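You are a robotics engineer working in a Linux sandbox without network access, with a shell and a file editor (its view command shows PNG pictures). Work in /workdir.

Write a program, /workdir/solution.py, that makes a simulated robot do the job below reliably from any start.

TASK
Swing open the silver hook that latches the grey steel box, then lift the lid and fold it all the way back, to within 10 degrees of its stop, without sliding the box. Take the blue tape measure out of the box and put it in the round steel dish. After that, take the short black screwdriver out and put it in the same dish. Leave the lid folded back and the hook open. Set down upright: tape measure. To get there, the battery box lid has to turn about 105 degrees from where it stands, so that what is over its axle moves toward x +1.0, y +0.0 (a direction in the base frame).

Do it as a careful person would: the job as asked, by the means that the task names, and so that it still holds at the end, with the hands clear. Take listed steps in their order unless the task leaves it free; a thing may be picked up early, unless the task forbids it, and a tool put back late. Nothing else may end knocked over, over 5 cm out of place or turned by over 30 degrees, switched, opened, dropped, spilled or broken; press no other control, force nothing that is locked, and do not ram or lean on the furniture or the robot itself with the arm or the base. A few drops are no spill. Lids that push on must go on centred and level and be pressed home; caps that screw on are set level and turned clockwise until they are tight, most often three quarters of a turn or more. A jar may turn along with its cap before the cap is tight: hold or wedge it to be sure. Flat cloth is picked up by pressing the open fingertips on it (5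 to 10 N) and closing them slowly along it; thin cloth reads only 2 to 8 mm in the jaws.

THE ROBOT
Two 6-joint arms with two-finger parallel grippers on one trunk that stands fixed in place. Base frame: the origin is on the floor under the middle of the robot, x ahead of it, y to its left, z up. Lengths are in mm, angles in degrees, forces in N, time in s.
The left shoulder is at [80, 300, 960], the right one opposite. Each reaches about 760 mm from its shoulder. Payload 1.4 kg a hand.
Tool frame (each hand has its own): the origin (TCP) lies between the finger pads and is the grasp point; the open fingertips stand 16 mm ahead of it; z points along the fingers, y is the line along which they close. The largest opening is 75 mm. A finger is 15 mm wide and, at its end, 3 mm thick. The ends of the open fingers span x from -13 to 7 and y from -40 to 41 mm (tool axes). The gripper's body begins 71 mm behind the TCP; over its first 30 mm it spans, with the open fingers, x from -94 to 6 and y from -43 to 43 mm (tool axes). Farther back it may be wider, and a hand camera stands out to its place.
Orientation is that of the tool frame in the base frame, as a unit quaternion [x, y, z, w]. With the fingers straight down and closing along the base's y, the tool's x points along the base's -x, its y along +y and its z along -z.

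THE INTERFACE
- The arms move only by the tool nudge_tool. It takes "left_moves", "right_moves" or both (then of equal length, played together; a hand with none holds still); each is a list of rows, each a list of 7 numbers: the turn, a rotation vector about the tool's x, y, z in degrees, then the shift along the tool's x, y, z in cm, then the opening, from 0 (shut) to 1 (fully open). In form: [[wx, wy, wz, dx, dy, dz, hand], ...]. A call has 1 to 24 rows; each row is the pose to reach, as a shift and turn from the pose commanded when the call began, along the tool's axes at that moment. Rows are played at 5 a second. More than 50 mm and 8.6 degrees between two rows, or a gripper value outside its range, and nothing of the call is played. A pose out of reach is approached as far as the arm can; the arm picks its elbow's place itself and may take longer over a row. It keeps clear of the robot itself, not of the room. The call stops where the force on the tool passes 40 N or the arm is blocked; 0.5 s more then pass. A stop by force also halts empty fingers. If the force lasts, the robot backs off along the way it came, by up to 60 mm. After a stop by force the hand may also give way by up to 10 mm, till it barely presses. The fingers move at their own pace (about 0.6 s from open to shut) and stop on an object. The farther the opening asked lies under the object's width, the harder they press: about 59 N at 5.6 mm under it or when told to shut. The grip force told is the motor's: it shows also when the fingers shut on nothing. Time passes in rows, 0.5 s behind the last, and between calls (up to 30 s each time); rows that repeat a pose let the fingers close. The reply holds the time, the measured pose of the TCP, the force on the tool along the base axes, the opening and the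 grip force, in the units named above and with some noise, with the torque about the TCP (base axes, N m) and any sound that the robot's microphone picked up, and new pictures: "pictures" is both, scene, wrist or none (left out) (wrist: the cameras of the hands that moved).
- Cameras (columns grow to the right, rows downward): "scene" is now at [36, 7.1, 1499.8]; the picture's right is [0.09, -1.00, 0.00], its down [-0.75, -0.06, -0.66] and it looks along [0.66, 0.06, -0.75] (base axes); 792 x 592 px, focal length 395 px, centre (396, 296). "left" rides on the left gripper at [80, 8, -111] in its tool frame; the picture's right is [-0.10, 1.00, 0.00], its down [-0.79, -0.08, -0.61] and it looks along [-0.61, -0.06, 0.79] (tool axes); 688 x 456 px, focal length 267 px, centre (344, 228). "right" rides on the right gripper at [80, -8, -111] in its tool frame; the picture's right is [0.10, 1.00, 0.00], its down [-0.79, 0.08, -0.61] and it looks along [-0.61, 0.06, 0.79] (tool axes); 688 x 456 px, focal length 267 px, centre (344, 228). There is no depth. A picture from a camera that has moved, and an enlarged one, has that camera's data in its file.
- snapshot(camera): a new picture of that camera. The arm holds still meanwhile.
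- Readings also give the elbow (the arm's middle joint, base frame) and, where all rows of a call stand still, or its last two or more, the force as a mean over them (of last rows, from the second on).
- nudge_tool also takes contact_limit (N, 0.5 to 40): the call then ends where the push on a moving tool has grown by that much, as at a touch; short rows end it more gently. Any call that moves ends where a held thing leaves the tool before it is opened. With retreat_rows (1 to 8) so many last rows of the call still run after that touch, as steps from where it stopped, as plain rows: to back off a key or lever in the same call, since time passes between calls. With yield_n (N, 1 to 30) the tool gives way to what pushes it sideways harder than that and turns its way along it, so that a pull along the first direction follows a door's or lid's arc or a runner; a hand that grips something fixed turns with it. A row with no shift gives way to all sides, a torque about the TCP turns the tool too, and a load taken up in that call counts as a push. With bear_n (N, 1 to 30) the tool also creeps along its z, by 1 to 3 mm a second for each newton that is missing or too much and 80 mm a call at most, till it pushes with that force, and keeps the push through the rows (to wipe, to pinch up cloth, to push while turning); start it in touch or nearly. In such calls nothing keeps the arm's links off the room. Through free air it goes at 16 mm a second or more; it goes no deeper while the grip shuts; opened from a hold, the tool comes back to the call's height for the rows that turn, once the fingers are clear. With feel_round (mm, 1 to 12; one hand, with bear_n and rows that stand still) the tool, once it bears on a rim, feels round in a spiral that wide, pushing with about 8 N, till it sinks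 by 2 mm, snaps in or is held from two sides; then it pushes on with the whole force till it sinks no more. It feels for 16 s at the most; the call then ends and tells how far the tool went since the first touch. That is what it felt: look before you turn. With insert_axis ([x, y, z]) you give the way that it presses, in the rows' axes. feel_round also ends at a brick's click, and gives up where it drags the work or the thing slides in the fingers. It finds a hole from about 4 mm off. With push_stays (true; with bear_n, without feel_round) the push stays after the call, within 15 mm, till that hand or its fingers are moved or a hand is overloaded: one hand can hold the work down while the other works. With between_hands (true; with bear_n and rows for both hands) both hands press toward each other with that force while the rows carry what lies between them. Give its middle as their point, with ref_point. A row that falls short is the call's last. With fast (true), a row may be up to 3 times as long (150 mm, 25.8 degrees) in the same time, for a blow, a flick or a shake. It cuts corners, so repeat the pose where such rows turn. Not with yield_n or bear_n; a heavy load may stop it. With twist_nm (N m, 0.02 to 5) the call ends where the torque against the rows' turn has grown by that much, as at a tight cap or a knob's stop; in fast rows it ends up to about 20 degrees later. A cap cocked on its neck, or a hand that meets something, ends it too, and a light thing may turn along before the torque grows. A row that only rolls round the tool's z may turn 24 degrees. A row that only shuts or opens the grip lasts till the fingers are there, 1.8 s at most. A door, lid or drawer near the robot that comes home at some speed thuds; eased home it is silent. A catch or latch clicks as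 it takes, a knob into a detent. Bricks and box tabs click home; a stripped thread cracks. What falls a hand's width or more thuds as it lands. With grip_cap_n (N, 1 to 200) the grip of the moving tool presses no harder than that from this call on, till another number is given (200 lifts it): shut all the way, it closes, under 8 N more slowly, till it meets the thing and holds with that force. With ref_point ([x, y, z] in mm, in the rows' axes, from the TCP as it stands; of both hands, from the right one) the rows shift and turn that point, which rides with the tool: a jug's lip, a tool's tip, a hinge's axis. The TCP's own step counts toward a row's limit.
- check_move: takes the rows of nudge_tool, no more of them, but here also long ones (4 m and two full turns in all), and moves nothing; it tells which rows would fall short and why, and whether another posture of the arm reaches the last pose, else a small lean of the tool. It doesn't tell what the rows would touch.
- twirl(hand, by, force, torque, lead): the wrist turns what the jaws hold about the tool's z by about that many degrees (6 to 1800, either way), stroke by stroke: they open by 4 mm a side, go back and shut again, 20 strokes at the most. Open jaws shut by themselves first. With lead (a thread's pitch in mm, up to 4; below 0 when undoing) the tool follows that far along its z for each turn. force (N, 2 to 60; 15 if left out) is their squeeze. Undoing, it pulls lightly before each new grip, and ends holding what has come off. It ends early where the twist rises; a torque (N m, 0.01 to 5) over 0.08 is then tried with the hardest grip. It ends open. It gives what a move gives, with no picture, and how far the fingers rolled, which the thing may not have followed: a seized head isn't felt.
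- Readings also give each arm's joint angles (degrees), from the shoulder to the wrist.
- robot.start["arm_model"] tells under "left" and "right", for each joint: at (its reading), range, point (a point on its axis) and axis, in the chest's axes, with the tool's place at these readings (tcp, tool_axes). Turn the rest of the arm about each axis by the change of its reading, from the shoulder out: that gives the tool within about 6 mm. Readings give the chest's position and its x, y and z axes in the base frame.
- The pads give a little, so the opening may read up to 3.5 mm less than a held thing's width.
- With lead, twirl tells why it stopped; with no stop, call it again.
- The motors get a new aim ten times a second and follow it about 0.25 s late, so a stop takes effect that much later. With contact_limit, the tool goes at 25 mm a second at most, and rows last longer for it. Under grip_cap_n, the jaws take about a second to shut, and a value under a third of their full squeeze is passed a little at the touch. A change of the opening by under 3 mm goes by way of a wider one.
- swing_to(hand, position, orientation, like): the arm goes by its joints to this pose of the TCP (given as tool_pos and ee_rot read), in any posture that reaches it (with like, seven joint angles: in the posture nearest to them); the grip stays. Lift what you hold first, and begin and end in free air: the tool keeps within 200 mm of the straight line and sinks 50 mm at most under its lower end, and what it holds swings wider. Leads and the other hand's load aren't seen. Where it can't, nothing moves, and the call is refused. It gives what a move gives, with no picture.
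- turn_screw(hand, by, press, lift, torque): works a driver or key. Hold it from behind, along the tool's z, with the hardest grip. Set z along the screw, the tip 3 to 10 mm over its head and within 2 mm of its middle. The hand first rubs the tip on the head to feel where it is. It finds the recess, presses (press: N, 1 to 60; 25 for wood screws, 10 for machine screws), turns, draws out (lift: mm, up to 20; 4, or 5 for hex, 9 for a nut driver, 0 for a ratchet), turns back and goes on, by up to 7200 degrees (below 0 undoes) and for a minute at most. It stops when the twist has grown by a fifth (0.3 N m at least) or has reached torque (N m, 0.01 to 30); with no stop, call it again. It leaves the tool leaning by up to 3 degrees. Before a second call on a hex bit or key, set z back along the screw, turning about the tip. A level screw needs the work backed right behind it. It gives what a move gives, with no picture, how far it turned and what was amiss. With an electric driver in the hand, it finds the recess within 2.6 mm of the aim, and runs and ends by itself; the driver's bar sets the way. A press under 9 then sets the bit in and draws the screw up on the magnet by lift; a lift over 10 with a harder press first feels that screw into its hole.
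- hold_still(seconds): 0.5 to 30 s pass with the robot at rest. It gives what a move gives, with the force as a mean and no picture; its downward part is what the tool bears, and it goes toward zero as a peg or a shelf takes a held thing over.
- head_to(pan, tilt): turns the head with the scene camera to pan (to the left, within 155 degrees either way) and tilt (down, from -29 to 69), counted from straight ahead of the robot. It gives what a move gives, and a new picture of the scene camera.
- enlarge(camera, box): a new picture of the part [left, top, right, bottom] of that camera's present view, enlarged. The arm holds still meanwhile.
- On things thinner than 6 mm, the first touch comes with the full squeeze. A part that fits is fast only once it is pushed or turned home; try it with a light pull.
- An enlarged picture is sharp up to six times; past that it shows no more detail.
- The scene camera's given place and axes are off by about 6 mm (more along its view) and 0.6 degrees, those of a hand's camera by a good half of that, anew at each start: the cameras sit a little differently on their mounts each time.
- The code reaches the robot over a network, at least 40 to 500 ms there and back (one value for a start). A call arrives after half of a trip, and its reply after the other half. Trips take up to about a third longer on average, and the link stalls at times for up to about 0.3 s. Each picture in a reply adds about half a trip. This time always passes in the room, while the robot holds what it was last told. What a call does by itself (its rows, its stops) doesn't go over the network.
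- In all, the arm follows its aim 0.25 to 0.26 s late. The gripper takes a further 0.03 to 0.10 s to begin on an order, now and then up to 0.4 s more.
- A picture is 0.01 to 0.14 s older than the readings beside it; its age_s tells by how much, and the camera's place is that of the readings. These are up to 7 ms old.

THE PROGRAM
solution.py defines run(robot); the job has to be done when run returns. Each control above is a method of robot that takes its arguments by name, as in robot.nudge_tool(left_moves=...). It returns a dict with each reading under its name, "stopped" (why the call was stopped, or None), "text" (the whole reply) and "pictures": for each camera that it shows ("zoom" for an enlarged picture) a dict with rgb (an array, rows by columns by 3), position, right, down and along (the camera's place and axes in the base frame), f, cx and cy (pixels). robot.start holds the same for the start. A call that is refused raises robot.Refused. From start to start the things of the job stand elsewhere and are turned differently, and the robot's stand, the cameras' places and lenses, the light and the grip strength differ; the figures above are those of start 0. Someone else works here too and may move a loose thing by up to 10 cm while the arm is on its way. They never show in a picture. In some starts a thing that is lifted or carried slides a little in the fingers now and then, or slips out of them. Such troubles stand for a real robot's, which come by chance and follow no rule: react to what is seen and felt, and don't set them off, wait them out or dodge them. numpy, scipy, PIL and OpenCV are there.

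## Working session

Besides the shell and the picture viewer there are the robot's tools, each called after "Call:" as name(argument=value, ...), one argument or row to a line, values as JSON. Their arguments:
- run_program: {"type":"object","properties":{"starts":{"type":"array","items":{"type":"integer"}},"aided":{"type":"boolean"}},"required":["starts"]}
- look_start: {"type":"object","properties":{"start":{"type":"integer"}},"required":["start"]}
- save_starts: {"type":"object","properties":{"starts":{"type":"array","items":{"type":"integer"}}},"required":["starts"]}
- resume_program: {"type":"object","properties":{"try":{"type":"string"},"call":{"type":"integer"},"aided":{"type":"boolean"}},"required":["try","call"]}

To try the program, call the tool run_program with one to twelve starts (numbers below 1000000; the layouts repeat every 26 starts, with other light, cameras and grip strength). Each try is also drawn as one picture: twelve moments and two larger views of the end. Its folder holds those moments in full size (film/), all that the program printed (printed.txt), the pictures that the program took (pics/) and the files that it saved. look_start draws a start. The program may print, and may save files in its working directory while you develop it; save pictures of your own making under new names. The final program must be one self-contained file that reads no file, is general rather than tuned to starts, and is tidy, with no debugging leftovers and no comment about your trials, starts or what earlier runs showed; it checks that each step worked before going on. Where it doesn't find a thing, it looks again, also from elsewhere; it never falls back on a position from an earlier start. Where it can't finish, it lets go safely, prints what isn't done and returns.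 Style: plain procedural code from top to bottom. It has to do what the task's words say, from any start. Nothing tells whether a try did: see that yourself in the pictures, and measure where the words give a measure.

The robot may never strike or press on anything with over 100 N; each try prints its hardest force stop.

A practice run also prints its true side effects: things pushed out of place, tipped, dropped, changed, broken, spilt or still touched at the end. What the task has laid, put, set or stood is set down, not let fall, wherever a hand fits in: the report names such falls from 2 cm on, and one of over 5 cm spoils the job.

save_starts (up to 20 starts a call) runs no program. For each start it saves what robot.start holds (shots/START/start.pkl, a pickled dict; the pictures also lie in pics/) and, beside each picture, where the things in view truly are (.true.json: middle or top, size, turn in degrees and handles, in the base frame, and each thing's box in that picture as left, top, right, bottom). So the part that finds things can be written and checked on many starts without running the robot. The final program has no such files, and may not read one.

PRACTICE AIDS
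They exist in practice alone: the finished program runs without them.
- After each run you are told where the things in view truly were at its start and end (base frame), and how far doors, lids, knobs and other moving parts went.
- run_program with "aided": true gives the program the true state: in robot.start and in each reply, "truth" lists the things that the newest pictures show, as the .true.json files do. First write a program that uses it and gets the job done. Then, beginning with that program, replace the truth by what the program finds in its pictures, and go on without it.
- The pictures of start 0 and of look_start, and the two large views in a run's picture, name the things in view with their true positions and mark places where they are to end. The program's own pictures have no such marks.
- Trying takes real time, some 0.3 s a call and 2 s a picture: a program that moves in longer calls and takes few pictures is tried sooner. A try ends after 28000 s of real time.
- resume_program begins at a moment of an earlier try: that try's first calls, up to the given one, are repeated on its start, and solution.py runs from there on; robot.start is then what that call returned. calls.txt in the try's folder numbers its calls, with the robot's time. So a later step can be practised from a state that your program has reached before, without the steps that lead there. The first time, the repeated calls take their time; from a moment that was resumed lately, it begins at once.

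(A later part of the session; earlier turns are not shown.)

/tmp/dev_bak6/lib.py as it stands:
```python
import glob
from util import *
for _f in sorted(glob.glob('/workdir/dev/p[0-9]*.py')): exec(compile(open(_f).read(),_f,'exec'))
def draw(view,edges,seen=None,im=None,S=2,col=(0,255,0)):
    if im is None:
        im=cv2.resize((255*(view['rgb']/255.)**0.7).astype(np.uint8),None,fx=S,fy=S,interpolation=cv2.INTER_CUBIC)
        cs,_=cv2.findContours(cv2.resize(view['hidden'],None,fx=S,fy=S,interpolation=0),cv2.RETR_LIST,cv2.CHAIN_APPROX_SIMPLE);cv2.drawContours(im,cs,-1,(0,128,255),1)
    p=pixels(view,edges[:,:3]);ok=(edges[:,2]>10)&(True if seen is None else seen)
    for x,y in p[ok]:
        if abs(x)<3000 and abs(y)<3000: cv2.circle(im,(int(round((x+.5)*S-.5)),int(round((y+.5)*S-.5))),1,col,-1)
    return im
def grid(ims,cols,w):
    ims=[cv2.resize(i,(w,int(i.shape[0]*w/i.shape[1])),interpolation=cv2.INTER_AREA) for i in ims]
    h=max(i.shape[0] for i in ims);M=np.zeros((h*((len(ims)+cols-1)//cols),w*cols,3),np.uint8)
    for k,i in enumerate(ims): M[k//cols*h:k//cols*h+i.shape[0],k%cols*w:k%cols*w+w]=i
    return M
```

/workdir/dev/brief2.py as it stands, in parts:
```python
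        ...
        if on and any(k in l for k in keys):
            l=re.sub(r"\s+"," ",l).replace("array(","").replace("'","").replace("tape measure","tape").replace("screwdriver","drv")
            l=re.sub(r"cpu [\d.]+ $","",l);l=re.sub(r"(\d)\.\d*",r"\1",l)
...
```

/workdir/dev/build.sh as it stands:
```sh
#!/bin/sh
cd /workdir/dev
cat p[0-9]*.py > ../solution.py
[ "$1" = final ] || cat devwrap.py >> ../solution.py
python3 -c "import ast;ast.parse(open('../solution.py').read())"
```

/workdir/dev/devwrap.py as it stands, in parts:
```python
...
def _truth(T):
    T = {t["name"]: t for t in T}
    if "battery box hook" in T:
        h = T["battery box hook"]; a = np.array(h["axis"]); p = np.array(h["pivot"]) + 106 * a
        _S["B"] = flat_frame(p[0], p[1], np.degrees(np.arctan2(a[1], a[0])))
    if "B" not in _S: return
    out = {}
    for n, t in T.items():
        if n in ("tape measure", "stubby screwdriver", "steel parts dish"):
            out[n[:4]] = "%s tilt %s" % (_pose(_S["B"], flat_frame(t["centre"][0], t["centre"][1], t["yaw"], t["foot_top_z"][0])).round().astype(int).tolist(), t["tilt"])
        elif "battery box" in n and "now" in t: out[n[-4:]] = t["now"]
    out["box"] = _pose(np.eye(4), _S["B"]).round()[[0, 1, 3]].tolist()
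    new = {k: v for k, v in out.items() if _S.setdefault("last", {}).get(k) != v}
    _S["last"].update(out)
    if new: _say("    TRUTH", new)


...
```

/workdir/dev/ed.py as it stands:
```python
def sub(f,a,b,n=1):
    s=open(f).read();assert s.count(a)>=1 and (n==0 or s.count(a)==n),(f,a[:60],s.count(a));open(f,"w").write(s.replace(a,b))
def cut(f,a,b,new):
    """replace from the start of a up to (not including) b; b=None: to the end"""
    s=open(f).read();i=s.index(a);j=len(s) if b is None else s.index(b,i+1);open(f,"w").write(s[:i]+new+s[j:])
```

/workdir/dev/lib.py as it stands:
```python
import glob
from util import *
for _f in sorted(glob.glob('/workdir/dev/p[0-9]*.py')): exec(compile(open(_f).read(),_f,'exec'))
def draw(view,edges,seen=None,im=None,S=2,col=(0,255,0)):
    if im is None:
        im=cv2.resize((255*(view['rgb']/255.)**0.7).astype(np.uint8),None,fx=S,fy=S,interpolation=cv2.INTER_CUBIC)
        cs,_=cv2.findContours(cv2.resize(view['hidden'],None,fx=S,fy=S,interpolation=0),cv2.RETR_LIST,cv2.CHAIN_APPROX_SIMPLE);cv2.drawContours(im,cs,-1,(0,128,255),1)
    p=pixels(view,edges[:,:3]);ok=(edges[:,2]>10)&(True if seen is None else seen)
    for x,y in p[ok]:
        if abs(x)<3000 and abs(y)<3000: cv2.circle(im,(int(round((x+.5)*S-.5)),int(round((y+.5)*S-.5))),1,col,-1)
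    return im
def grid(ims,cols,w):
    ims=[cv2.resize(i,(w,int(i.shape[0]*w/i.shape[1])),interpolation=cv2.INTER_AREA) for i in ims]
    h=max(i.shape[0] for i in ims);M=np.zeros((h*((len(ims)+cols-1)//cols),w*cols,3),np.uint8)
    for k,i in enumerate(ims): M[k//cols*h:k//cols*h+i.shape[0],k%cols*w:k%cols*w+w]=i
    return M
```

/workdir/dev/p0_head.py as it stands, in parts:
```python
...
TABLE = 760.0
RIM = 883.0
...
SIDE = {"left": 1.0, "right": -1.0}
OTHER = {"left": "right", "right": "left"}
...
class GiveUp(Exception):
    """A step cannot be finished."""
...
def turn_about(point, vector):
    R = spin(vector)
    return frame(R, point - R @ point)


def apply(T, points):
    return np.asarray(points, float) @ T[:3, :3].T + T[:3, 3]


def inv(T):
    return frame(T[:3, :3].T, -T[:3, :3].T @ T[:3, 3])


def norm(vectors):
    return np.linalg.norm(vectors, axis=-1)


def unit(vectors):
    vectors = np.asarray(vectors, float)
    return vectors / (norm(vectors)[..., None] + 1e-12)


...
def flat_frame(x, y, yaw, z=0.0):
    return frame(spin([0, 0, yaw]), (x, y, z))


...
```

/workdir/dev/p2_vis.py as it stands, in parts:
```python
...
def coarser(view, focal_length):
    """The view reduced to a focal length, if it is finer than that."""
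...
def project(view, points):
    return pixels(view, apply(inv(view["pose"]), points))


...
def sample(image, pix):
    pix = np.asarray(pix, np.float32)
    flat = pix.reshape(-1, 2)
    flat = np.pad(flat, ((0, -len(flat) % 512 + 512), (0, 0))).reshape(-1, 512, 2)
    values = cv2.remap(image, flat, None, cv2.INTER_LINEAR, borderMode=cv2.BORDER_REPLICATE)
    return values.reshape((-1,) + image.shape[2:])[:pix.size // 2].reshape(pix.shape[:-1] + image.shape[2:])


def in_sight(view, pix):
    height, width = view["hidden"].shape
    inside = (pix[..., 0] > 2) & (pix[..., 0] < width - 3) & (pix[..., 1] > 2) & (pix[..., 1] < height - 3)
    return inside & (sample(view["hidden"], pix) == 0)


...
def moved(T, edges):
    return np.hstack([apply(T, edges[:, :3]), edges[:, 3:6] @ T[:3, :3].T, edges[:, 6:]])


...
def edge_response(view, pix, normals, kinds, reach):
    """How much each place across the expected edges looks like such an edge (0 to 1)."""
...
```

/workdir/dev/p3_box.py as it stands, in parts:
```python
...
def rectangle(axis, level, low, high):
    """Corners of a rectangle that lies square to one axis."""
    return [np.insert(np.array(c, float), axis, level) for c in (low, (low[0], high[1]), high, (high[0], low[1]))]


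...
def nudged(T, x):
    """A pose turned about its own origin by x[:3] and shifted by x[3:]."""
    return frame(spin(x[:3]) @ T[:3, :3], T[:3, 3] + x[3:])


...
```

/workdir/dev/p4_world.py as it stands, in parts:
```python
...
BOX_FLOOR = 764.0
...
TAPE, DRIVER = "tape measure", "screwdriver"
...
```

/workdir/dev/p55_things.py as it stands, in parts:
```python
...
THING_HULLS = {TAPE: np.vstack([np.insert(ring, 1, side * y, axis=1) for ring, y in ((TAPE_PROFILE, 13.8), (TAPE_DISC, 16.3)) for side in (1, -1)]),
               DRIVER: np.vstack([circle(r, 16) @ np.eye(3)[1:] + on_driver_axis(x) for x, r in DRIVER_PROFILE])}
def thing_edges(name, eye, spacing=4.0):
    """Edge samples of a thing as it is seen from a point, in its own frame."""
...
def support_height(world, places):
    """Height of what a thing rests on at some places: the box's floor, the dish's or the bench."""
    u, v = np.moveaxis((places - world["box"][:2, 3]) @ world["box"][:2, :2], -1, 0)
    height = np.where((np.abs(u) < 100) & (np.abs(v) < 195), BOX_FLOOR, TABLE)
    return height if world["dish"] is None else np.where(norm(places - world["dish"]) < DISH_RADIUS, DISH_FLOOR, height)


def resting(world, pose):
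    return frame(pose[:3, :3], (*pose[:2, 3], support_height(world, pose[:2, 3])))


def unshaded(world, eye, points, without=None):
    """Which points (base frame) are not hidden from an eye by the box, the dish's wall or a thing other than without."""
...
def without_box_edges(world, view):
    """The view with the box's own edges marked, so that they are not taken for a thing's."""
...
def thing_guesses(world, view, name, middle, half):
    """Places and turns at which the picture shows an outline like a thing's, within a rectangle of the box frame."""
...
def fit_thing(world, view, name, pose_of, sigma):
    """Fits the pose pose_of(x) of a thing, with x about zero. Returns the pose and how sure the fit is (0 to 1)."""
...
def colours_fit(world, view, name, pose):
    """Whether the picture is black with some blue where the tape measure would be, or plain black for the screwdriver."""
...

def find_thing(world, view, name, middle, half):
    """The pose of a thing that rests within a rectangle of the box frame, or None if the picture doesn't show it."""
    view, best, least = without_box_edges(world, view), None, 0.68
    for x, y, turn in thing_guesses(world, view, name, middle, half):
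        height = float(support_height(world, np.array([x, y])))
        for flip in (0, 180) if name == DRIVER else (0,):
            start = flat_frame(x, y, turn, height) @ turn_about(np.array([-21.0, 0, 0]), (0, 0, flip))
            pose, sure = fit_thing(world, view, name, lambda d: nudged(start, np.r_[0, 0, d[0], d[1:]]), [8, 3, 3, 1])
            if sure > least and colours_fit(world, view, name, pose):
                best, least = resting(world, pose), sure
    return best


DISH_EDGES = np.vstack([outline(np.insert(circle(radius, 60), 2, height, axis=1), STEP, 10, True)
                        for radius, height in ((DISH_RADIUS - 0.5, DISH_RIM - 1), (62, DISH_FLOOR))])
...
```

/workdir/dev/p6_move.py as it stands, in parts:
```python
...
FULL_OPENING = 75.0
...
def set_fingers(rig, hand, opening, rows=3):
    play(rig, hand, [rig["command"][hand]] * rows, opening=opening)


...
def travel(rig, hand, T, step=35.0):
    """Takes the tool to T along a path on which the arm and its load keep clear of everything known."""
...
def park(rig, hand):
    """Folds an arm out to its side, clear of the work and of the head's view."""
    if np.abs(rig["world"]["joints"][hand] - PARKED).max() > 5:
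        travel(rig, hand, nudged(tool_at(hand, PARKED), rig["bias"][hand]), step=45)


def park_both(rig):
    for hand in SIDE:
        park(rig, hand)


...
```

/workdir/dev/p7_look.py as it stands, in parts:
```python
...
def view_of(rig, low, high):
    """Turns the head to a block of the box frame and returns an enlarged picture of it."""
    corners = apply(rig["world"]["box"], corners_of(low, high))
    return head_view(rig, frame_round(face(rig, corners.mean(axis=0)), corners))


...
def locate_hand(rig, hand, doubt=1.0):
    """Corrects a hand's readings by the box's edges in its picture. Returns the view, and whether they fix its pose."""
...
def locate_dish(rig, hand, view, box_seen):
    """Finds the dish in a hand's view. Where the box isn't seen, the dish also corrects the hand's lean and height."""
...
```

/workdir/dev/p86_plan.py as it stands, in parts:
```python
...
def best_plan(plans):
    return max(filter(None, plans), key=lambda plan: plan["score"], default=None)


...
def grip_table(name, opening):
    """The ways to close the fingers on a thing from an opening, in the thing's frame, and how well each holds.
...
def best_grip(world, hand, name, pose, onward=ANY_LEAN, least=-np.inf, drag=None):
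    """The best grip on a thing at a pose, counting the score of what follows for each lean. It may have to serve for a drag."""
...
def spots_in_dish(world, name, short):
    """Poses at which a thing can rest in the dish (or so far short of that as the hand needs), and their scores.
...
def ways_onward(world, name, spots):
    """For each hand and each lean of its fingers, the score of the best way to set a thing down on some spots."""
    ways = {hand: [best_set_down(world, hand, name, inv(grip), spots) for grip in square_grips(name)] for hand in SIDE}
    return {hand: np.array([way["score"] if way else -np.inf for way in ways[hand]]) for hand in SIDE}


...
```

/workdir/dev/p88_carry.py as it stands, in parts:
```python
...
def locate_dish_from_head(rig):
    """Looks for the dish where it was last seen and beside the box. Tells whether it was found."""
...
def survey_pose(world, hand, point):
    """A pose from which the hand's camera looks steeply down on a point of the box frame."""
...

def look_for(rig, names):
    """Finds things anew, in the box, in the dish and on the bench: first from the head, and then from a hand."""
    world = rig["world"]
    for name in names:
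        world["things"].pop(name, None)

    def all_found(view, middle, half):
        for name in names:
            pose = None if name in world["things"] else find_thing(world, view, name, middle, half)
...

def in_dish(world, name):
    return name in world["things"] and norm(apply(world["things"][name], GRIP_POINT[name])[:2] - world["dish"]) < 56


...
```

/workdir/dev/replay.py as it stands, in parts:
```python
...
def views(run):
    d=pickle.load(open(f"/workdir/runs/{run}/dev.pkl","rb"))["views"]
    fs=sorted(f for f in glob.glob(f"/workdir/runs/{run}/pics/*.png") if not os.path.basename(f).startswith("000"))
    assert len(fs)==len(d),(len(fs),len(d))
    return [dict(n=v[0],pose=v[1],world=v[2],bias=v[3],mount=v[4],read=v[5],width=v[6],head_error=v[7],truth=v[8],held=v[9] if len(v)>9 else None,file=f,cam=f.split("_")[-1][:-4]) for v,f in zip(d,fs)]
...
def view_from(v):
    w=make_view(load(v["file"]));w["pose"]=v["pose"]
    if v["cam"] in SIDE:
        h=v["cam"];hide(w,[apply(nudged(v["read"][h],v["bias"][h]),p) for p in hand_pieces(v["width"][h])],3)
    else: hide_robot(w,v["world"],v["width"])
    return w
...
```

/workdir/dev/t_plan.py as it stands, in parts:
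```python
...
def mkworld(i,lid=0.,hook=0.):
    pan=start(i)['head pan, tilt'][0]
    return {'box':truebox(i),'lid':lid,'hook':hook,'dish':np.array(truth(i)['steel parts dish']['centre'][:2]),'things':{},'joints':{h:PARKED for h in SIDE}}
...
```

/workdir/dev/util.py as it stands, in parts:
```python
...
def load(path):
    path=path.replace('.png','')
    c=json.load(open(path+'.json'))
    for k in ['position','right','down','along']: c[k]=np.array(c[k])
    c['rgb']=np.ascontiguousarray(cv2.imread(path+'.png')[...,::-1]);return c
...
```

View /workdir/pics/a79.png

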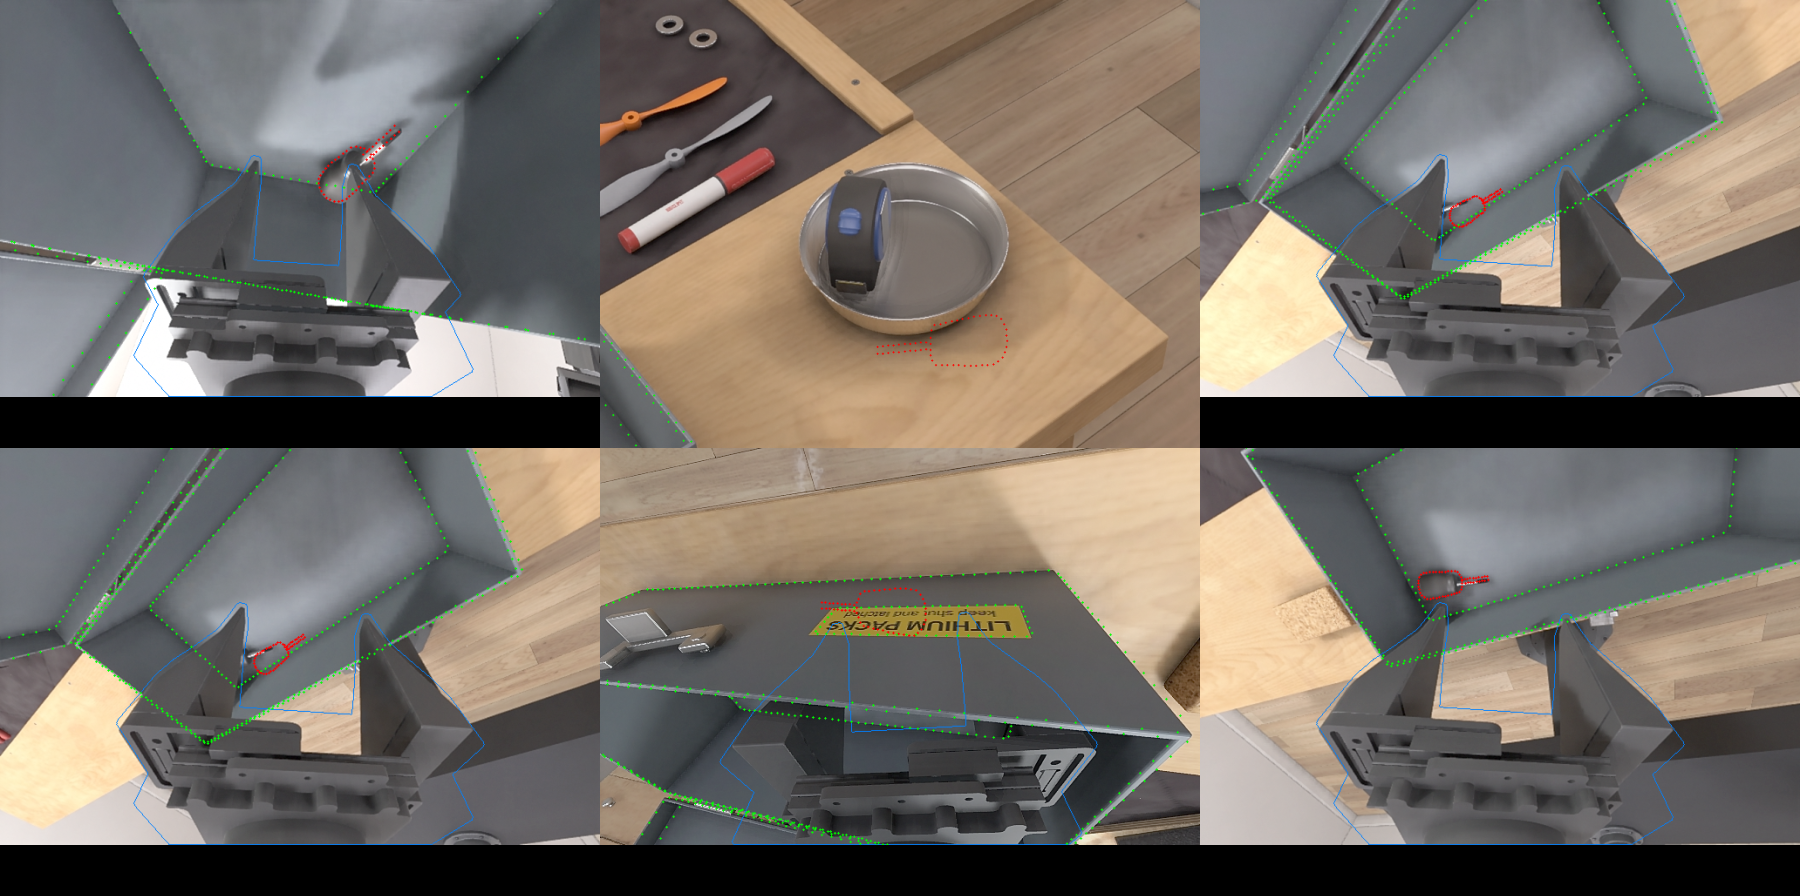

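```bash
cd /workdir/dev; sed -n '/^def make_view/,/^def pixels/p;/^def edge_re/,/^def best_fit/p' p2_vis.py | head -60; grep -n "^def " p2_vis.py; sed -n '/^def fit_edges/,/^def best_fit/p' p2_vis.py; ls -d ../runs/01[4-8]* | wc -l
```

```text
def make_view(picture):
    """A picture with its camera's pose and the channels in which edges are sought."""
    rgb = picture["rgb"].astype(np.float32)
    log = np.log(cv2.GaussianBlur(rgb, (0, 0), 0.8) + 25.0)
    axes = np.array([picture["right"], picture["down"], picture["along"]], float).T
    return {
        "rgb": rgb,
        "light": log.mean(axis=2),
        "warm": log[..., 0] - log[..., 2],
        "pose": frame(Rotation.from_matrix(axes).as_matrix(), picture["position"]),
        "f": float(picture["f"]),
        "centre": np.array([picture["cx"], picture["cy"]], float) - 0.5,
        "hidden": np.zeros(rgb.shape[:2], np.uint8),
    }


def coarser(view, focal_length):
    """The view reduced to a focal length, if it is finer than that."""
    scale = focal_length / view["f"]
    if scale >= 1:
        return view
    small = {key: cv2.resize(view[key], None, fx=scale, fy=scale, interpolation=cv2.INTER_AREA) for key in ("rgb", "light", "warm", "hidden")}
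    small.update({key: cv2.GaussianBlur(small[key], (0, 0), 0.8 * np.sqrt(1 - scale ** 2)) for key in ("light", "warm")})
    return dict(view, **small, f=focal_length, centre=(view["centre"] + 0.5) * scale - 0.5)


def pixels(view, local):
def edge_response(view, pix, normals, kinds, reach):
    """How much each place across the expected edges looks like such an edge (0 to 1)."""
    offsets = np.arange(-reach - 2, reach + 3)
    across = pix[:, None] + offsets[None, :, None] * normals[:, None]
    light, warm = sample(view["light"], across), sample(view["warm"], across)
    d_light, d_warm = light[:, 3:-1] - light[:, 1:-3], warm[:, 3:-1] - warm[:, 1:-3]
    strength = np.hypot(d_light, d_warm)
    gate = np.clip((warm[:, 4:] - warm[:, :-4]) / 0.2, 0, 1)
    line = np.abs(light[:, 2:-2] - (light[:, 4:] + light[:, :-4]) / 2) - np.abs(light[:, 4:] - light[:, :-4]) / 2
    kinds = kinds[:, None]
    strength = np.where(kinds == WARM_LEFT, strength * gate, np.where(kinds == LINE, 2 * np.maximum(line, 0), strength))
    strength = np.maximum(strength - 0.015, 0)
    return strength / (strength + 0.08) * in_sight(view, across[:, 2:-2])


def linearise(view, model, x, sigma):
    """Visible edge samples of a model, and how they shift across themselves with its parameters."""
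    edges, seen = model(x, True)
    pix = pixels(view, edges[:, :3])
    seen = seen & (edges[:, 2] > 20) & in_sight(view, pix)
    edges, pix = edges[seen], pix[seen]
    along = unit(pixels(view, edges[:, :3] + edges[:, 3:6]) - pix)
    normals = np.stack([along[:, 1], -along[:, 0]], axis=1)
    slopes = np.zeros((len(pix), len(x)))
    for i, step in enumerate(np.diag(sigma * 0.01)):
        shifted = pixels(view, model(x + step, False)[0][seen, :3])
        slopes[:, i] = ((shifted - pix) * normals).sum(axis=1) * 100
    return pix, normals, edges[:, 6], slopes


def search_edges(view, model, x, mean, sigma, ceiling):
    """Coarse stage of a fit: a shrinking random search over the edge responses, which count up to a ceiling."""
    pix, normals, kinds, slopes = linearise(view, model, x, sigma)
7:def make_view(picture):
23:def coarser(view, focal_length):
33:def pixels(view, local):
38:def project(view, points):
42:def on_plane(view, pix, height):
51:def sample(image, pix):
59:def in_sight(view, pix):
65:def outline(corners, kind, spacing, closed=False):
77:def moved(T, edges):
81:def shaded(eye, points, blocks):
93:def edge_response(view, pix, normals, kinds, reach):
108:def linearise(view, model, x, sigma):
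123:def search_edges(view, model, x, mean, sigma, ceiling):
148:def fit_edges(view, model, mean, sigma, search=2, ceiling=1.0):
176:def best_fit(view, model, mean, sigma):
def fit_edges(view, model, mean, sigma, search=2, ceiling=1.0):
    """Parameters at which a model's edges lie on the picture's.

    model(x, with_visibility) gives edge samples in the camera's axes and which of them can be seen.
    Returns the parameters, the share of the samples that found an edge, their number and the
    parameters' standard errors.
    """
    mean, sigma = np.array(mean, float), np.array(sigma, float)
    x = mean.copy()
    for _ in range(search):
        x = search_edges(view, model, x, mean, sigma, ceiling)
    for width in (2.5, 2.0, 1.5, 1.2, 1.0):
        pix, normals, kinds, slopes = linearise(view, model, x, sigma)
        if len(pix) < 8:
            return x, 0.0, len(pix), sigma
        response = edge_response(view, pix, normals, kinds, 7)
        rows = np.arange(len(pix))
        peaks = (response[:, 1:-1] >= response[:, :-2]) & (response[:, 1:-1] >= response[:, 2:])
        at = (response[:, 1:-1] * peaks * np.exp(-0.5 * (np.arange(-6, 7) / (2 * width)) ** 2)).argmax(axis=1) + 1
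        a, b, c = (response[rows, at + k] / (1.0 - response[rows, at + k]) for k in (-1, 0, 1))
        miss = at - 7 + np.clip(0.5 * (a - c) / np.minimum(a - 2 * b + c, -1e-6), -0.5, 0.5)
        weight = response[rows, at] * peaks[rows, at - 1] / (1 + (miss / width) ** 2) ** 2
        normal = (slopes.T * weight) @ slopes / 2 + np.eye(len(x))
        x = x + sigma * np.linalg.solve(normal, (slopes.T * weight) @ miss / 2 - (x - mean) / sigma)
    found = (np.abs(miss) < 1.5) & (response[rows, at] > 0.15) & peaks[rows, at - 1]
    return x, float(found.mean()), len(pix), sigma * np.sqrt(np.diag(np.linalg.inv(normal)))


def best_fit(view, model, mean, sigma):
26
```

```bash
cd /workdir/dev; cat > t_false.py <<'EOF'
from replay import *
import sys
def feats(world,view,name,pose):
    eye=view["pose"][:3,3];view=coarser(view,1.1*norm(pose[:3,3]-eye))
    local=thing_edges(name,apply(inv(pose),eye),4.0);e=moved(pose,local)
    pix=project(view,e[:,:3]);ok=unshaded(world,eye,e[:,:3],name)&in_sight(view,pix)
    if ok.sum()<5: return None
    al=unit(project(view,e[:,:3]+e[:,3:6])-pix);nr=np.stack([al[:,1],-al[:,0]],1)
    c=project(view,apply(pose,[THING_HULLS[name].mean(0)]))[0]
    nr*=np.sign(((pix-c)*nr).sum(1))[:,None]
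    hull=ok&((local[:,0]<5.5) if name==DRIVER else True)
    if hull.sum()<3: return None
    d=(sample(view["light"],pix+2*nr)-sample(view["light"],pix-2*nr))[hull]
    r=edge_response(view,pix,nr,e[:,6],1).max(1)[ok]
    inner=apply(pose,THING_HULLS[name].mean(0)+0.6*(THING_HULLS[name]-THING_HULLS[name].mean(0)));ip=project(view,inner);io=unshaded(world,eye,inner,name)&in_sight(view,ip)
    wm=np.median(sample(view["warm"],ip)[io]) if io.any() else 0
    return [np.median(d),np.percentile(np.abs(d),30),r.mean(),np.percentile(r,30),wm,ok.sum(),ok.mean()]
NM={TAPE:"tape measure",DRIVER:"stubby screwdriver"}
def truepose(v,name):
    for t in v["truth"] or []:
        if t["name"]==NM[name]: return np.array(t["centre"])
out=[]
for run in sys.argv[2:]:
    for v in views(run):
        w=v["world"]
        if w["lid"]<90 or v["cam"]=="scene" or (v["held"] and any(v["held"].values())): continue
        view=view_from(v);view2=without_box_edges(w,view)
        for name in (TAPE,DRIVER):
            c=truepose(v,name);ww=dict(w,things={k:P for k,P in w["things"].items() if k!=name})
            for middle,half in (((0,0),(95,190)),((-15,-350),(145,170))):
                for x,y,turn in thing_guesses(ww,view2,name,middle,half):
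                    h=float(support_height(w,np.array([x,y])))
                    for flip in (0,180) if name==DRIVER else (0,):
                        st=flat_frame(x,y,turn,h)@turn_about(np.array([-21.,0,0]),(0,0,flip))
                        pose,sure=fit_thing(ww,view2,name,lambda d:nudged(st,np.r_[0,0,d[0],d[1:]]),[8,3,3,1])
                        if sure>0.62:
                            f=feats(ww,view2,name,pose)
                            if f: out.append(dict(run=run,n=v["n"],cam=v["cam"],name=name,pose=pose,sure=sure,col=colours_fit(ww,view2,name,pose),f=f,dist=None if c is None else norm(pose[:2,3]-c[:2])))
    pickle.dump(out,open(sys.argv[1],"wb"))
EOF
(timeout 570 python t_false.py f1.pkl 018_start79 018_start76 018_start80 018_start87 018_start96 018_start101 017_start76 016_start52 016_start60 & timeout 570 python t_false.py f2.pkl 018_start88 018_start90 018_start92 018_start97 018_start103 018_start99 017_start59 017_start63 017_start67; wait); python - <<'EOF'
import pickle,numpy as np
np.set_printoptions(precision=2,suppress=True,linewidth=160)
O=pickle.load(open("f1.pkl","rb"))+pickle.load(open("f2.pkl","rb"));print(len(O),len({o["run"] for o in O}))
for name in ("tape measure","screwdriver"):
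  for cam in ("zoom","hand"):
    S=[o for o in O if o["name"]==name and (o["cam"]=="zoom")==(cam=="zoom") and o["col"] and o["sure"]>0.68]
    for lab,T in (("true",[o for o in S if o["dist"] is not None and o["dist"]<7]),("false",[o for o in S if o["dist"] is None or o["dist"]>=7])):
        if T: F=np.array([[o["sure"]]+o["f"] for o in T]);print(name[:4],cam,lab,len(T));print(np.percentile(F,(0,10,50,90,100),axis=0))
EOF
```

```text
377 8
tape zoom true 63
[[ 0.69  0.21  0.14  0.74  0.7  -0.03 31.    0.55]
 [ 0.71  0.24  0.2   0.76  0.75 -0.01 52.    0.63]
 [ 0.83  0.37  0.28  0.78  0.77  0.08 55.    1.  ]
 [ 0.87  0.51  0.41  0.84  0.84  0.09 83.    1.  ]
 [ 0.9   0.55  0.45  0.84  0.84  0.13 85.    1.  ]]
tape zoom false 20
[[ 0.71  0.16  0.13  0.64  0.59 -0.03 51.    0.64]
 [ 0.74  0.17  0.14  0.64  0.61 -0.03 51.    0.93]
 [ 0.83  0.28  0.24  0.78  0.75  0.03 82.    1.  ]
 [ 0.9   0.44  0.36  0.82  0.81  0.09 82.1   1.  ]
 [ 0.94  0.45  0.38  0.83  0.82  0.13 83.    1.  ]]
tape hand true 21
[[ 0.7   0.14  0.09  0.68  0.6  -0.13 36.    0.57]
 [ 0.76  0.18  0.14  0.71  0.64  0.03 43.    0.74]
 [ 0.87  0.24  0.17  0.75  0.75  0.1  55.    1.  ]
 [ 0.95  0.31  0.21  0.81  0.81  0.16 56.    1.  ]
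 [ 0.95  0.6   0.42  0.83  0.84  0.16 76.    1.  ]]
tape hand false 30
[[ 0.69  0.    0.09  0.64  0.57 -0.14 44.    0.58]
 [ 0.74  0.17  0.12  0.66  0.61  0.02 45.    0.83]
 [ 0.82  0.26  0.17  0.73  0.73  0.05 54.5   1.  ]
 [ 0.89  0.32  0.25  0.77  0.78  0.11 56.    1.  ]
 [ 0.95  0.56  0.35  0.82  0.84  0.15 74.    1.  ]]
scre zoom true 18
[[ 0.69  0.19  0.11  0.71  0.65  0.07 42.    0.75]
 [ 0.73  0.22  0.14  0.72  0.65  0.07 44.    0.75]
 [ 0.81  0.29  0.24  0.74  0.71  0.1  59.    1.  ]
 [ 0.91  0.4   0.31  0.77  0.76  0.16 59.    1.  ]
 [ 0.92  0.44  0.33  0.78  0.77  0.16 59.    1.  ]]
scre zoom false 19
[[ 0.7  -0.29  0.06  0.3   0.22  0.01 31.    0.55]
 [ 0.72 -0.06  0.07  0.63  0.64  0.05 33.    0.63]
 [ 0.77  0.34  0.22  0.75  0.74  0.07 56.    0.97]
 [ 0.91  0.52  0.39  0.79  0.81  0.13 59.    1.  ]
 [ 0.96  0.91  0.79  0.83  0.84  0.13 59.    1.  ]]
scre hand true 17
[[ 0.69 -0.08  0.06  0.62  0.55  0.01 37.    0.65]
 [ 0.74  0.05  0.1   0.66  0.6   0.01 40.4   0.72]
 [ 0.85  0.28  0.18  0.72  0.69  0.03 53.    0.95]
 [ 0.95  0.52  0.31  0.78  0.79  0.13 57.8   1.  ]
 [ 1.    0.55  0.37  0.78  0.8   0.14 59.    1.  ]]
scre hand false 48
[[ 0.69 -0.33  0.02  0.34  0.26 -0.1  26.    0.49]
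 [ 0.72 -0.03  0.08  0.54  0.4  -0.01 33.    0.61]
 [ 0.79  0.29  0.21  0.71  0.71  0.05 51.    0.89]
 [ 0.9   0.49  0.29  0.77  0.79  0.19 59.    1.  ]
 [ 1.    0.55  0.44  0.79  0.81  0.23 59.    1.  ]]
```

```bash
cd /workdir/dev; python - <<'EOF'
from replay import *
np.set_printoptions(precision=2,suppress=True,linewidth=160)
O=pickle.load(open("f1.pkl","rb"))+pickle.load(open("f2.pkl","rb"))
NM={TAPE:"tape measure",DRIVER:"stubby screwdriver"};K={}
for run in {o["run"] for o in O}:
    V=views(run);B=V[-1]["world"]["box"]
    for name in NM:
        K[run,name]=np.array([t["centre"][:2] for v in V for t in v["truth"] or [] if t["name"]==NM[name]]+[apply(B,(-11,-50,0) if name==TAPE else (-10,60,0))[:2]]);K[run]=B
for name in NM:
    S=[o for o in O if o["name"]==name and o["col"] and o["sure"]>0.68]
    for o in S: o["d"]=norm(K[o["run"],name]-o["pose"][:2,3]).min()
    T=[o for o in S if o["d"]<6]
    print(name,len(T));print(np.percentile([[o["sure"]]+o["f"] for o in T],(0,3,10,50),axis=0))
    for o in S:
        if o["d"]>=6: print(o["run"][4:],o["n"],o["cam"],apply(inv(K[o["run"]]),o["pose"][:3,3])[:2].round(),round(o["d"]),round(o["sure"],2),np.array(o["f"]))
EOF
```

```text
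tape measure 105
[[ 0.69  0.14  0.09  0.65  0.57 -0.13 31.    0.55]
 [ 0.69  0.18  0.13  0.7   0.64 -0.03 40.36  0.62]
 [ 0.71  0.22  0.15  0.72  0.7  -0.02 49.8   0.64]
 [ 0.84  0.31  0.23  0.77  0.75  0.08 55.    1.  ]]
start79 124 right [  22. -406.] 7 0.69 [ 0.45  0.33  0.79  0.8  -0.14 74.    0.87]
start79 135 zoom [   9. -379.] 23 0.76 [ 0.17  0.15  0.64  0.59  0.09 51.    0.93]
start79 159 zoom [   9. -378.] 23 0.73 [ 0.16  0.14  0.64  0.61  0.09 51.    0.93]
start79 172 left [  35. -403.] 8 0.89 [ 0.56  0.35  0.82  0.84 -0.   47.    0.58]
start79 172 left [  33. -398.] 6 0.87 [ 0.53  0.34  0.81  0.84 -0.   46.    0.57]
start79 209 zoom [   9. -379.] 23 0.71 [ 0.17  0.16  0.64  0.6   0.09 51.    0.93]
start79 250 right [  28. -410.] 9 0.8 [ 0.    0.09  0.69  0.62  0.03 56.    0.67]
start76 68 right [ -4. -48.] 7 0.76 [ 0.21  0.12  0.76  0.74  0.04 55.    1.  ]
start76 68 right [ -3. -48.] 8 0.76 [ 0.21  0.11  0.76  0.73  0.04 55.    1.  ]
start76 132 right [   9. -427.] 6 0.77 [ 0.28  0.25  0.77  0.75  0.04 53.    1.  ]
start76 132 right [   9. -427.] 6 0.77 [ 0.28  0.25  0.77  0.75  0.04 53.    1.  ]
start88 93 right [  73. -314.] 7 0.95 [ 0.31  0.24  0.77  0.79  0.15 55.    1.  ]
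start90 68 right [  2. -57.] 9 0.84 [ 0.13  0.13  0.66  0.62  0.05 56.    1.  ]
start90 68 right [  2. -57.] 9 0.82 [ 0.14  0.13  0.67  0.62  0.05 56.    1.  ]
start90 97 right [  20. -360.] 11 0.75 [ 0.28  0.24  0.75  0.78  0.06 55.    1.  ]
start90 97 right [  20. -359.] 11 0.82 [ 0.26  0.21  0.72  0.77  0.06 55.    1.  ]
start90 138 zoom [  24. -356.] 8 0.8 [ 0.43  0.35  0.82  0.81  0.03 83.    1.  ]
start90 142 zoom [  24. -356.] 8 0.78 [ 0.45  0.36  0.82  0.81  0.03 83.    1.  ]
start90 144 zoom [  24. -356.] 8 0.83 [ 0.45  0.38  0.82  0.8   0.03 81.    0.98]
start90 148 zoom [  24. -362.] 6 0.8 [ 0.51  0.3   0.8   0.8   0.03 69.    0.83]
start92 74 right [ -3. -55.] 9 0.76 [ 0.19  0.16  0.64  0.57  0.11 45.    0.83]
start97 72 right [ -9. -62.] 11 0.85 [ 0.25  0.21  0.75  0.75  0.07 54.    1.  ]
start97 103 right [ -12. -357.] 8 0.89 [ 0.3   0.24  0.77  0.76  0.08 55.    1.  ]
start97 141 zoom [ -17. -350.] 6 0.72 [ 0.44  0.3   0.8   0.78  0.07 31.    0.55]
start97 143 zoom [ -17. -350.] 6 0.74 [ 0.43  0.29  0.8   0.78  0.06 31.    0.55]
start103 129 right [ -81. -380.] 7 0.85 [ 0.32  0.26  0.74  0.73  0.06 54.    1.  ]
start103 165 right [ -85. -375.] 10 0.74 [ 0.21  0.16  0.7   0.65  0.05 54.    1.  ]
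start103 165 right [ -86. -374.] 10 0.85 [ 0.19  0.18  0.71  0.68  0.05 54.    1.  ]
start103 169 zoom [ -78. -375.] 13 0.75 [ 0.29  0.25  0.76  0.72  0.13 53.    0.98]
screwdriver 47
[[ 0.69  0.02  0.06  0.62  0.55  0.01 38.    0.68]
 [ 0.69  0.08  0.09  0.67  0.62  0.02 42.    0.75]
 [ 0.75  0.22  0.14  0.7   0.66  0.02 44.    0.75]
 [ 0.83  0.32  0.22  0.74  0.73  0.07 56.    1.  ]]
start79 71 right [-13.  66.] 7 0.91 [ 0.4   0.22  0.74  0.79  0.03 55.    0.95]
start79 71 right [-13.  50.] 9 0.77 [ 0.2   0.1   0.66  0.54  0.02 55.    0.95]
start79 106 right [-6. 67.] 9 0.79 [ 0.51  0.22  0.76  0.79  0.02 52.    0.9 ]
start79 106 right [-5. 69.] 10 0.86 [ 0.49  0.26  0.78  0.81  0.02 51.    0.88]
start79 124 right [  88. -400.] 103 0.72 [-0.08  0.05  0.67  0.75  0.   29.    0.49]
start79 137 zoom [ 134. -325.] 182 0.74 [ 0.05  0.24  0.73  0.75  0.09 31.    0.55]
start79 148 left [-47. 172.] 50 0.81 [ 0.06  0.05  0.67  0.72 -0.1  32.    0.54]
start79 166 right [-81.  62.] 53 0.74 [ 0.1   0.09  0.39  0.28 -0.09 54.    0.92]
start79 172 left [  -2. -508.] 69 0.73 [-0.03  0.02  0.42  0.33  0.01 48.    0.84]
start79 222 right [-50. 126.] 7 0.78 [-0.08  0.11  0.64  0.59  0.02 37.    0.65]
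start79 225 right [-56. 129.] 7 0.9 [ 0.08  0.15  0.72  0.69  0.01 52.    0.95]
start79 225 right [-50. 166.] 44 0.73 [-0.05  0.16  0.57  0.55  0.01 30.    0.88]
start79 250 right [  -3. -450.] 10 0.92 [ 0.55  0.44  0.78  0.79  0.04 48.    0.84]
start76 61 zoom [ 138. -271.] 241 0.75 [ 0.67  0.1   0.75  0.71  0.09 36.    0.61]
start76 132 right [ -33. -458.] 14 0.81 [ 0.55  0.39  0.77  0.76  0.02 59.    1.  ]
start76 136 zoom [ -38. -449.] 10 0.77 [ 0.44  0.18  0.74  0.74  0.07 53.    1.  ]
start80 64 left [ -92. -503.] 101 0.77 [ 0.05  0.17  0.67  0.64  0.2  53.    1.  ]
start80 64 left [ -85. -467.] 69 0.77 [ 0.04  0.1   0.65  0.62  0.2  53.    1.  ]
start80 64 left [-123. -445.] 38 0.69 [ 0.05  0.09  0.63  0.61  0.2  35.    0.59]
start80 64 left [ -80. -433.] 43 0.78 [ 0.17  0.12  0.59  0.5   0.2  54.    1.  ]
start80 93 left [ 134. -408.] 245 0.76 [ 0.16  0.11  0.72  0.76  0.18 59.    1.  ]
start80 97 left [-24.  57.] 12 0.71 [ 0.41  0.27  0.78  0.79  0.15 59.    1.  ]
start80 97 left [-24.  55.] 11 0.8 [ 0.31  0.21  0.76  0.76  0.15 59.    1.  ]
start80 126 left [-102. -400.] 9 0.79 [ 0.52  0.4   0.75  0.78  0.15 57.    1.  ]
start88 63 right [-14.  70.] 8 1.0 [ 0.39  0.27  0.79  0.79  0.14 55.    0.96]
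start88 93 right [12. 75.] 24 0.7 [-0.13  0.12  0.57  0.43  0.01 33.    0.59]
start88 93 right [-46. 158.] 100 0.86 [ 0.14  0.11  0.6   0.44  0.04 51.    0.91]
start88 93 right [-49. 158.] 102 0.81 [ 0.14  0.11  0.6   0.43  0.05 49.    0.88]
start88 127 right [ -12. -309.] 15 0.71 [-0.1   0.1   0.56  0.4   0.23 41.    0.85]
start88 133 zoom [  18. -310.] 7 0.73 [ 0.27  0.23  0.72  0.7   0.16 59.    1.  ]
start88 135 zoom [  18. -310.] 7 0.75 [ 0.29  0.24  0.72  0.71  0.16 59.    1.  ]
start90 68 right [ 48. 145.] 98 0.77 [ 0.07  0.05  0.34  0.26 -0.08 48.    0.81]
start90 68 right [ 0. 50.] 10 0.76 [ 0.32  0.14  0.69  0.66  0.06 46.    0.79]
start90 68 right [ 0. 45.] 10 0.88 [ 0.26  0.2   0.71  0.66  0.06 43.    0.74]
start90 97 right [-65. 174.] 127 0.82 [ 0.13  0.11  0.49  0.41 -0.04 26.    0.51]
start90 97 right [-46. 133.] 82 0.89 [-0.33  0.26  0.63  0.54  0.05 36.    0.64]
start90 133 right [ -21. -387.] 6 0.75 [ 0.48  0.14  0.73  0.71  0.06 51.    0.86]
start92 102 right [-11.  70.] 10 0.74 [ 0.44  0.25  0.74  0.71  0.1  47.    0.81]
start92 108 right [-10.  67.] 7 0.85 [ 0.45  0.3   0.75  0.75  0.1  41.    0.71]
start92 108 right [-9. 69.] 9 0.78 [ 0.38  0.26  0.75  0.76  0.1  42.    0.72]
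start92 111 right [-11.  67.] 7 0.87 [ 0.31  0.24  0.76  0.74  0.09 54.    0.96]
start92 144 right [ 136. -409.] 240 0.76 [ 0.26  0.12  0.68  0.75  0.16 59.    1.  ]
start92 157 zoom [ -38. -429.] 88 0.76 [-0.07  0.07  0.63  0.65  0.13 33.    0.66]
start92 159 zoom [-108. -353.] 14 0.7 [-0.29  0.11  0.67  0.63  0.07 50.    0.89]
start92 159 zoom [ -38. -429.] 88 0.73 [-0.06  0.06  0.63  0.64  0.13 33.    0.63]
start97 72 right [-9. 42.] 16 0.9 [ 0.37  0.23  0.76  0.75  0.07 50.    0.86]
start97 107 right [-13.  67.] 8 0.8 [ 0.39  0.24  0.77  0.75  0.07 59.    1.  ]
start97 107 right [-13.  69.] 9 0.78 [ 0.37  0.26  0.76  0.75  0.07 58.    0.98]
start97 135 right [ -50. -381.] 15 0.81 [ 0.53  0.41  0.77  0.77  0.08 59.    1.  ]
start103 103 right [-21.  57.] 7 0.88 [ 0.24  0.16  0.7   0.68  0.05 59.    1.  ]
start103 103 right [-64. 148.] 103 0.7 [ 0.06  0.06  0.36  0.3  -0.03 33.    0.62]
start103 129 right [-10.  49.] 11 0.92 [ 0.33  0.22  0.71  0.69  0.04 48.    0.87]
start103 129 right [-10.  54.] 6 0.94 [ 0.34  0.28  0.72  0.7   0.04 48.    0.87]
start103 169 zoom [ -31. -359.] 10 0.83 [ 0.91  0.79  0.83  0.84  0.13 59.    1.  ]
start103 171 zoom [-50. 146.] 95 0.7 [ 0.07  0.08  0.3   0.22  0.01 50.    0.89]
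```

```bash
cd /workdir/dev; python - <<'EOF'
from ed import *
f="p55_things.py"
cut(f,"def find_thing(","DISH_EDGES =",'''def darkness(world, view, name, pose):
    """By how much the picture is darker just inside a thing's outline than outside it."""
    eye = view["pose"][:3, 3]
    edges = thing_edges(name, apply(inv(pose), eye), 4.0)
    edges = moved(pose, edges[(name == TAPE) | (edges[:, 0] < 5.5)])
    points, across = edges[:, :3], unit(np.cross(edges[:, 3:6], edges[:, :3] - eye))
    across *= np.sign(((points - points.mean(axis=0)) * across).sum(axis=1))[:, None] * max(1.8, 2 * norm(pose[:3, 3] - eye) / view["f"])
    seen = unshaded(world, eye, points, name) & in_sight(view, project(view, points))
    outside, inside = (sample(view["light"], project(view, points + side * across))[seen] for side in (1, -1))
    return float(np.median(outside - inside)) if seen.any() else 0.0


def find_thing(world, view, name, middle, half):
    """Poses at which a thing may rest within a rectangle of the box frame, each with how well the picture bears it out."""
    view, finds = without_box_edges(world, view), []
    for x, y, turn in thing_guesses(world, view, name, middle, half):
        height = float(support_height(world, np.array([x, y])))
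        for flip in (0, 180) if name == DRIVER else (0,):
            start = flat_frame(x, y, turn, height) @ turn_about(np.array([-21.0, 0, 0]), (0, 0, flip))
            pose, sure = fit_thing(world, view, name, lambda d: nudged(start, np.r_[0, 0, d[0], d[1:]]), [8, 3, 3, 1])
            if sure > 0.68 and colours_fit(world, view, name, pose):
                finds.append({"pose": resting(world, pose), "score": sure + 2 * min(darkness(world, view, name, pose), 0.22)})
    return finds


''')
f="p88_carry.py"
cut(f,"def look_for(","def in_dish(",'''def search_views(rig):
    """Pictures of the places where a thing may be, first from the head and then from a hand, each with its rectangle."""
    world = rig["world"]
    park_both(rig)
    locate_dish_from_head(rig)
    dish = apply(inv(world["box"]), (*world["dish"], 0))[:2]
    for middle, half in (((0, 0), (95, 190)), (dish, (70, 70)), ((-25, -350), (144, 168)), ((-130, 0), (24, 216))):
        yield view_of(rig, (*np.subtract(middle, half) - 25, TABLE), (*np.add(middle, half) + 25, RIM)), middle, half
    for middle in ((-20, -60), (-20, 80), dish, (-20, -140), (-20, 150), (-20, -260)):
        plan = best_plan([survey_pose(world, hand, (*middle, BOX_FLOOR)) for hand in SIDE])
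        if plan:
            park(rig, OTHER[plan["hand"]])
            set_fingers(rig, plan["hand"], FULL_OPENING, 1)
            travel(rig, plan["hand"], plan["tool"])
            view, box_seen = locate_hand(rig, plan["hand"])
            locate_dish(rig, plan["hand"], view, box_seen)
            yield view, middle, (115, 140)


def look_for(rig, names):
    """Finds things anew: it looks on until a picture shows each clearly, and else takes the likeliest place."""
    world, best = rig["world"], dict.fromkeys(names)
    for name in names:
        world["things"].pop(name, None)
    for view, middle, half in search_views(rig):
        for name in names:
            if name not in world["things"]:
                best[name] = best_plan([best[name], *find_thing(world, view, name, middle, half)])
                if best[name] and best[name]["score"] > 1.1:
                    world["things"][name] = best[name]["pose"]
        if all(name in world["things"] for name in names):
            return
    for name in names:
        if not best[name] or best[name]["score"] < 0.85:
            raise GiveUp(f"the {name} could not be found")
        world["things"][name] = best[name]["pose"]


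''')
EOF
grep -n "find_thing" devwrap.py t_*.py | cut -c1-220; ./build.sh; cat > t_depth.py <<'EOF'
from t_carry import *
import lib
G=grip_table.__wrapped__.__globals__
for i in map(int,sys.argv[1:]):
    w=mkworld(i,105.,70.)
    w["things"]={TAPE:w["box"]@flat_frame(-11,-50,-90,764),DRIVER:w["box"]@flat_frame(-10,60,-90,764)}
    on=ways_onward(w,TAPE,spots_in_dish(w,TAPE,0));out=[]
    for sh in (0,1,2):
        def gt(name,o,sh=sh):
            t=grip_table(name,o);k=t["options"][:,4]==sh;return {a:b[k] for a,b in t.items()}
        G["grip_table"]=gt
        p=best_plan([best_grip(w,h,TAPE,w["things"][TAPE],on[h]) for h in SIDE])
        out.append(p and "%s%.0f o%d %s"%(p["hand"][0],p["score"],p["opening"],p["option"].astype(int).tolist()))
    print("L%d"%i,out,flush=True)
EOF
(python t_depth.py 0 1 3 4 5 6 8 24 > o1.txt & python t_depth.py 11 15 17 19 20 21 22 25 > o2.txt; wait); cat o1.txt o2.txt
```

```text
devwrap.py:103:_traced("find_thing", lambda o, a: (a[2], _pose(a[0]["box"], o)))
t_find.py:13:            P=find_thing(w,view,name,(0,0),(95,190))
L0 ['l-3 o58 [0, 30, 6, 0, 0, 16]', 'l-5 o58 [0, 30, 6, 0, 1, 16]', 'l-7 o58 [0, 30, 6, 0, 2, 16]']
L1 ['r-3 o58 [180, 10, 6, 0, 0, 14]', 'r-5 o58 [180, 10, 6, 0, 1, 14]', 'r-6 o58 [180, 10, 6, 0, 2, 14]']
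L3 ['r-29 o58 [0, -20, 12, 0, 0, 13]', 'r-29 o58 [0, -20, 12, 0, 1, 13]', 'r-28 o58 [180, 20, 18, 0, 2, 15]']
L4 ['r-15 o75 [180, 20, 0, -30, 0, 15]', 'r-14 o75 [180, 20, 0, -30, 1, 15]', 'r-13 o75 [180, 20, 6, -15, 2, 15]']
L5 ['r-1 o58 [0, 10, 0, 0, 0, 14]', 'r-2 o58 [180, 10, 0, 0, 1, 14]', 'r-5 o58 [0, 10, 6, 0, 2, 14]']
L6 ['r-3 o58 [0, 40, 0, 0, 0, 17]', 'r-5 o58 [0, 40, 6, 0, 1, 17]', 'r-7 o58 [0, 40, 6, 0, 2, 17]']
L8 ['r-14 o58 [0, 40, 12, 0, 0, 17]', 'r-13 o58 [0, 50, 6, 15, 1, 16]', 'r-14 o58 [0, 50, 6, 15, 2, 16]']
L24 ['r-16 o75 [180, 20, 0, -30, 0, 15]', 'r-16 o75 [180, 20, 0, -30, 1, 15]', 'r-15 o75 [180, 20, 6, -15, 2, 15]']
L11 ['r-2 o75 [180, 0, 6, 0, 0, 13]', 'r-5 o58 [180, 10, 0, 0, 1, 14]', 'r-6 o58 [180, 10, 0, 0, 2, 14]']
L15 ['r-2 o58 [180, 10, 6, 0, 0, 14]', 'r-5 o58 [180, 10, 6, 0, 1, 14]', 'r-8 o58 [180, 10, 12, 0, 2, 14]']
L17 [None, None, None]
L19 ['r-5 o58 [0, 10, 6, 0, 0, 14]', 'r-7 o58 [180, 10, 6, 0, 1, 14]', 'r-8 o58 [180, 10, 6, 0, 2, 14]']
L20 ['r-1 o58 [180, 0, 0, 0, 0, 13]', 'r-3 o58 [180, 0, 0, 0, 1, 13]', 'r-4 o58 [180, 0, 0, 0, 2, 13]']
L21 [None, None, None]
L22 ['r-0 o58 [180, 0, 0, 0, 0, 13]', 'r-3 o58 [180, 10, 0, 0, 1, 14]', 'r-4 o58 [180, 10, 0, 0, 2, 14]']
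L25 ['r-1 o58 [180, 0, 0, 0, 0, 13]', 'r-2 o58 [180, 0, 0, 0, 1, 13]', 'r-4 o58 [180, 0, 0, 0, 2, 13]']
```

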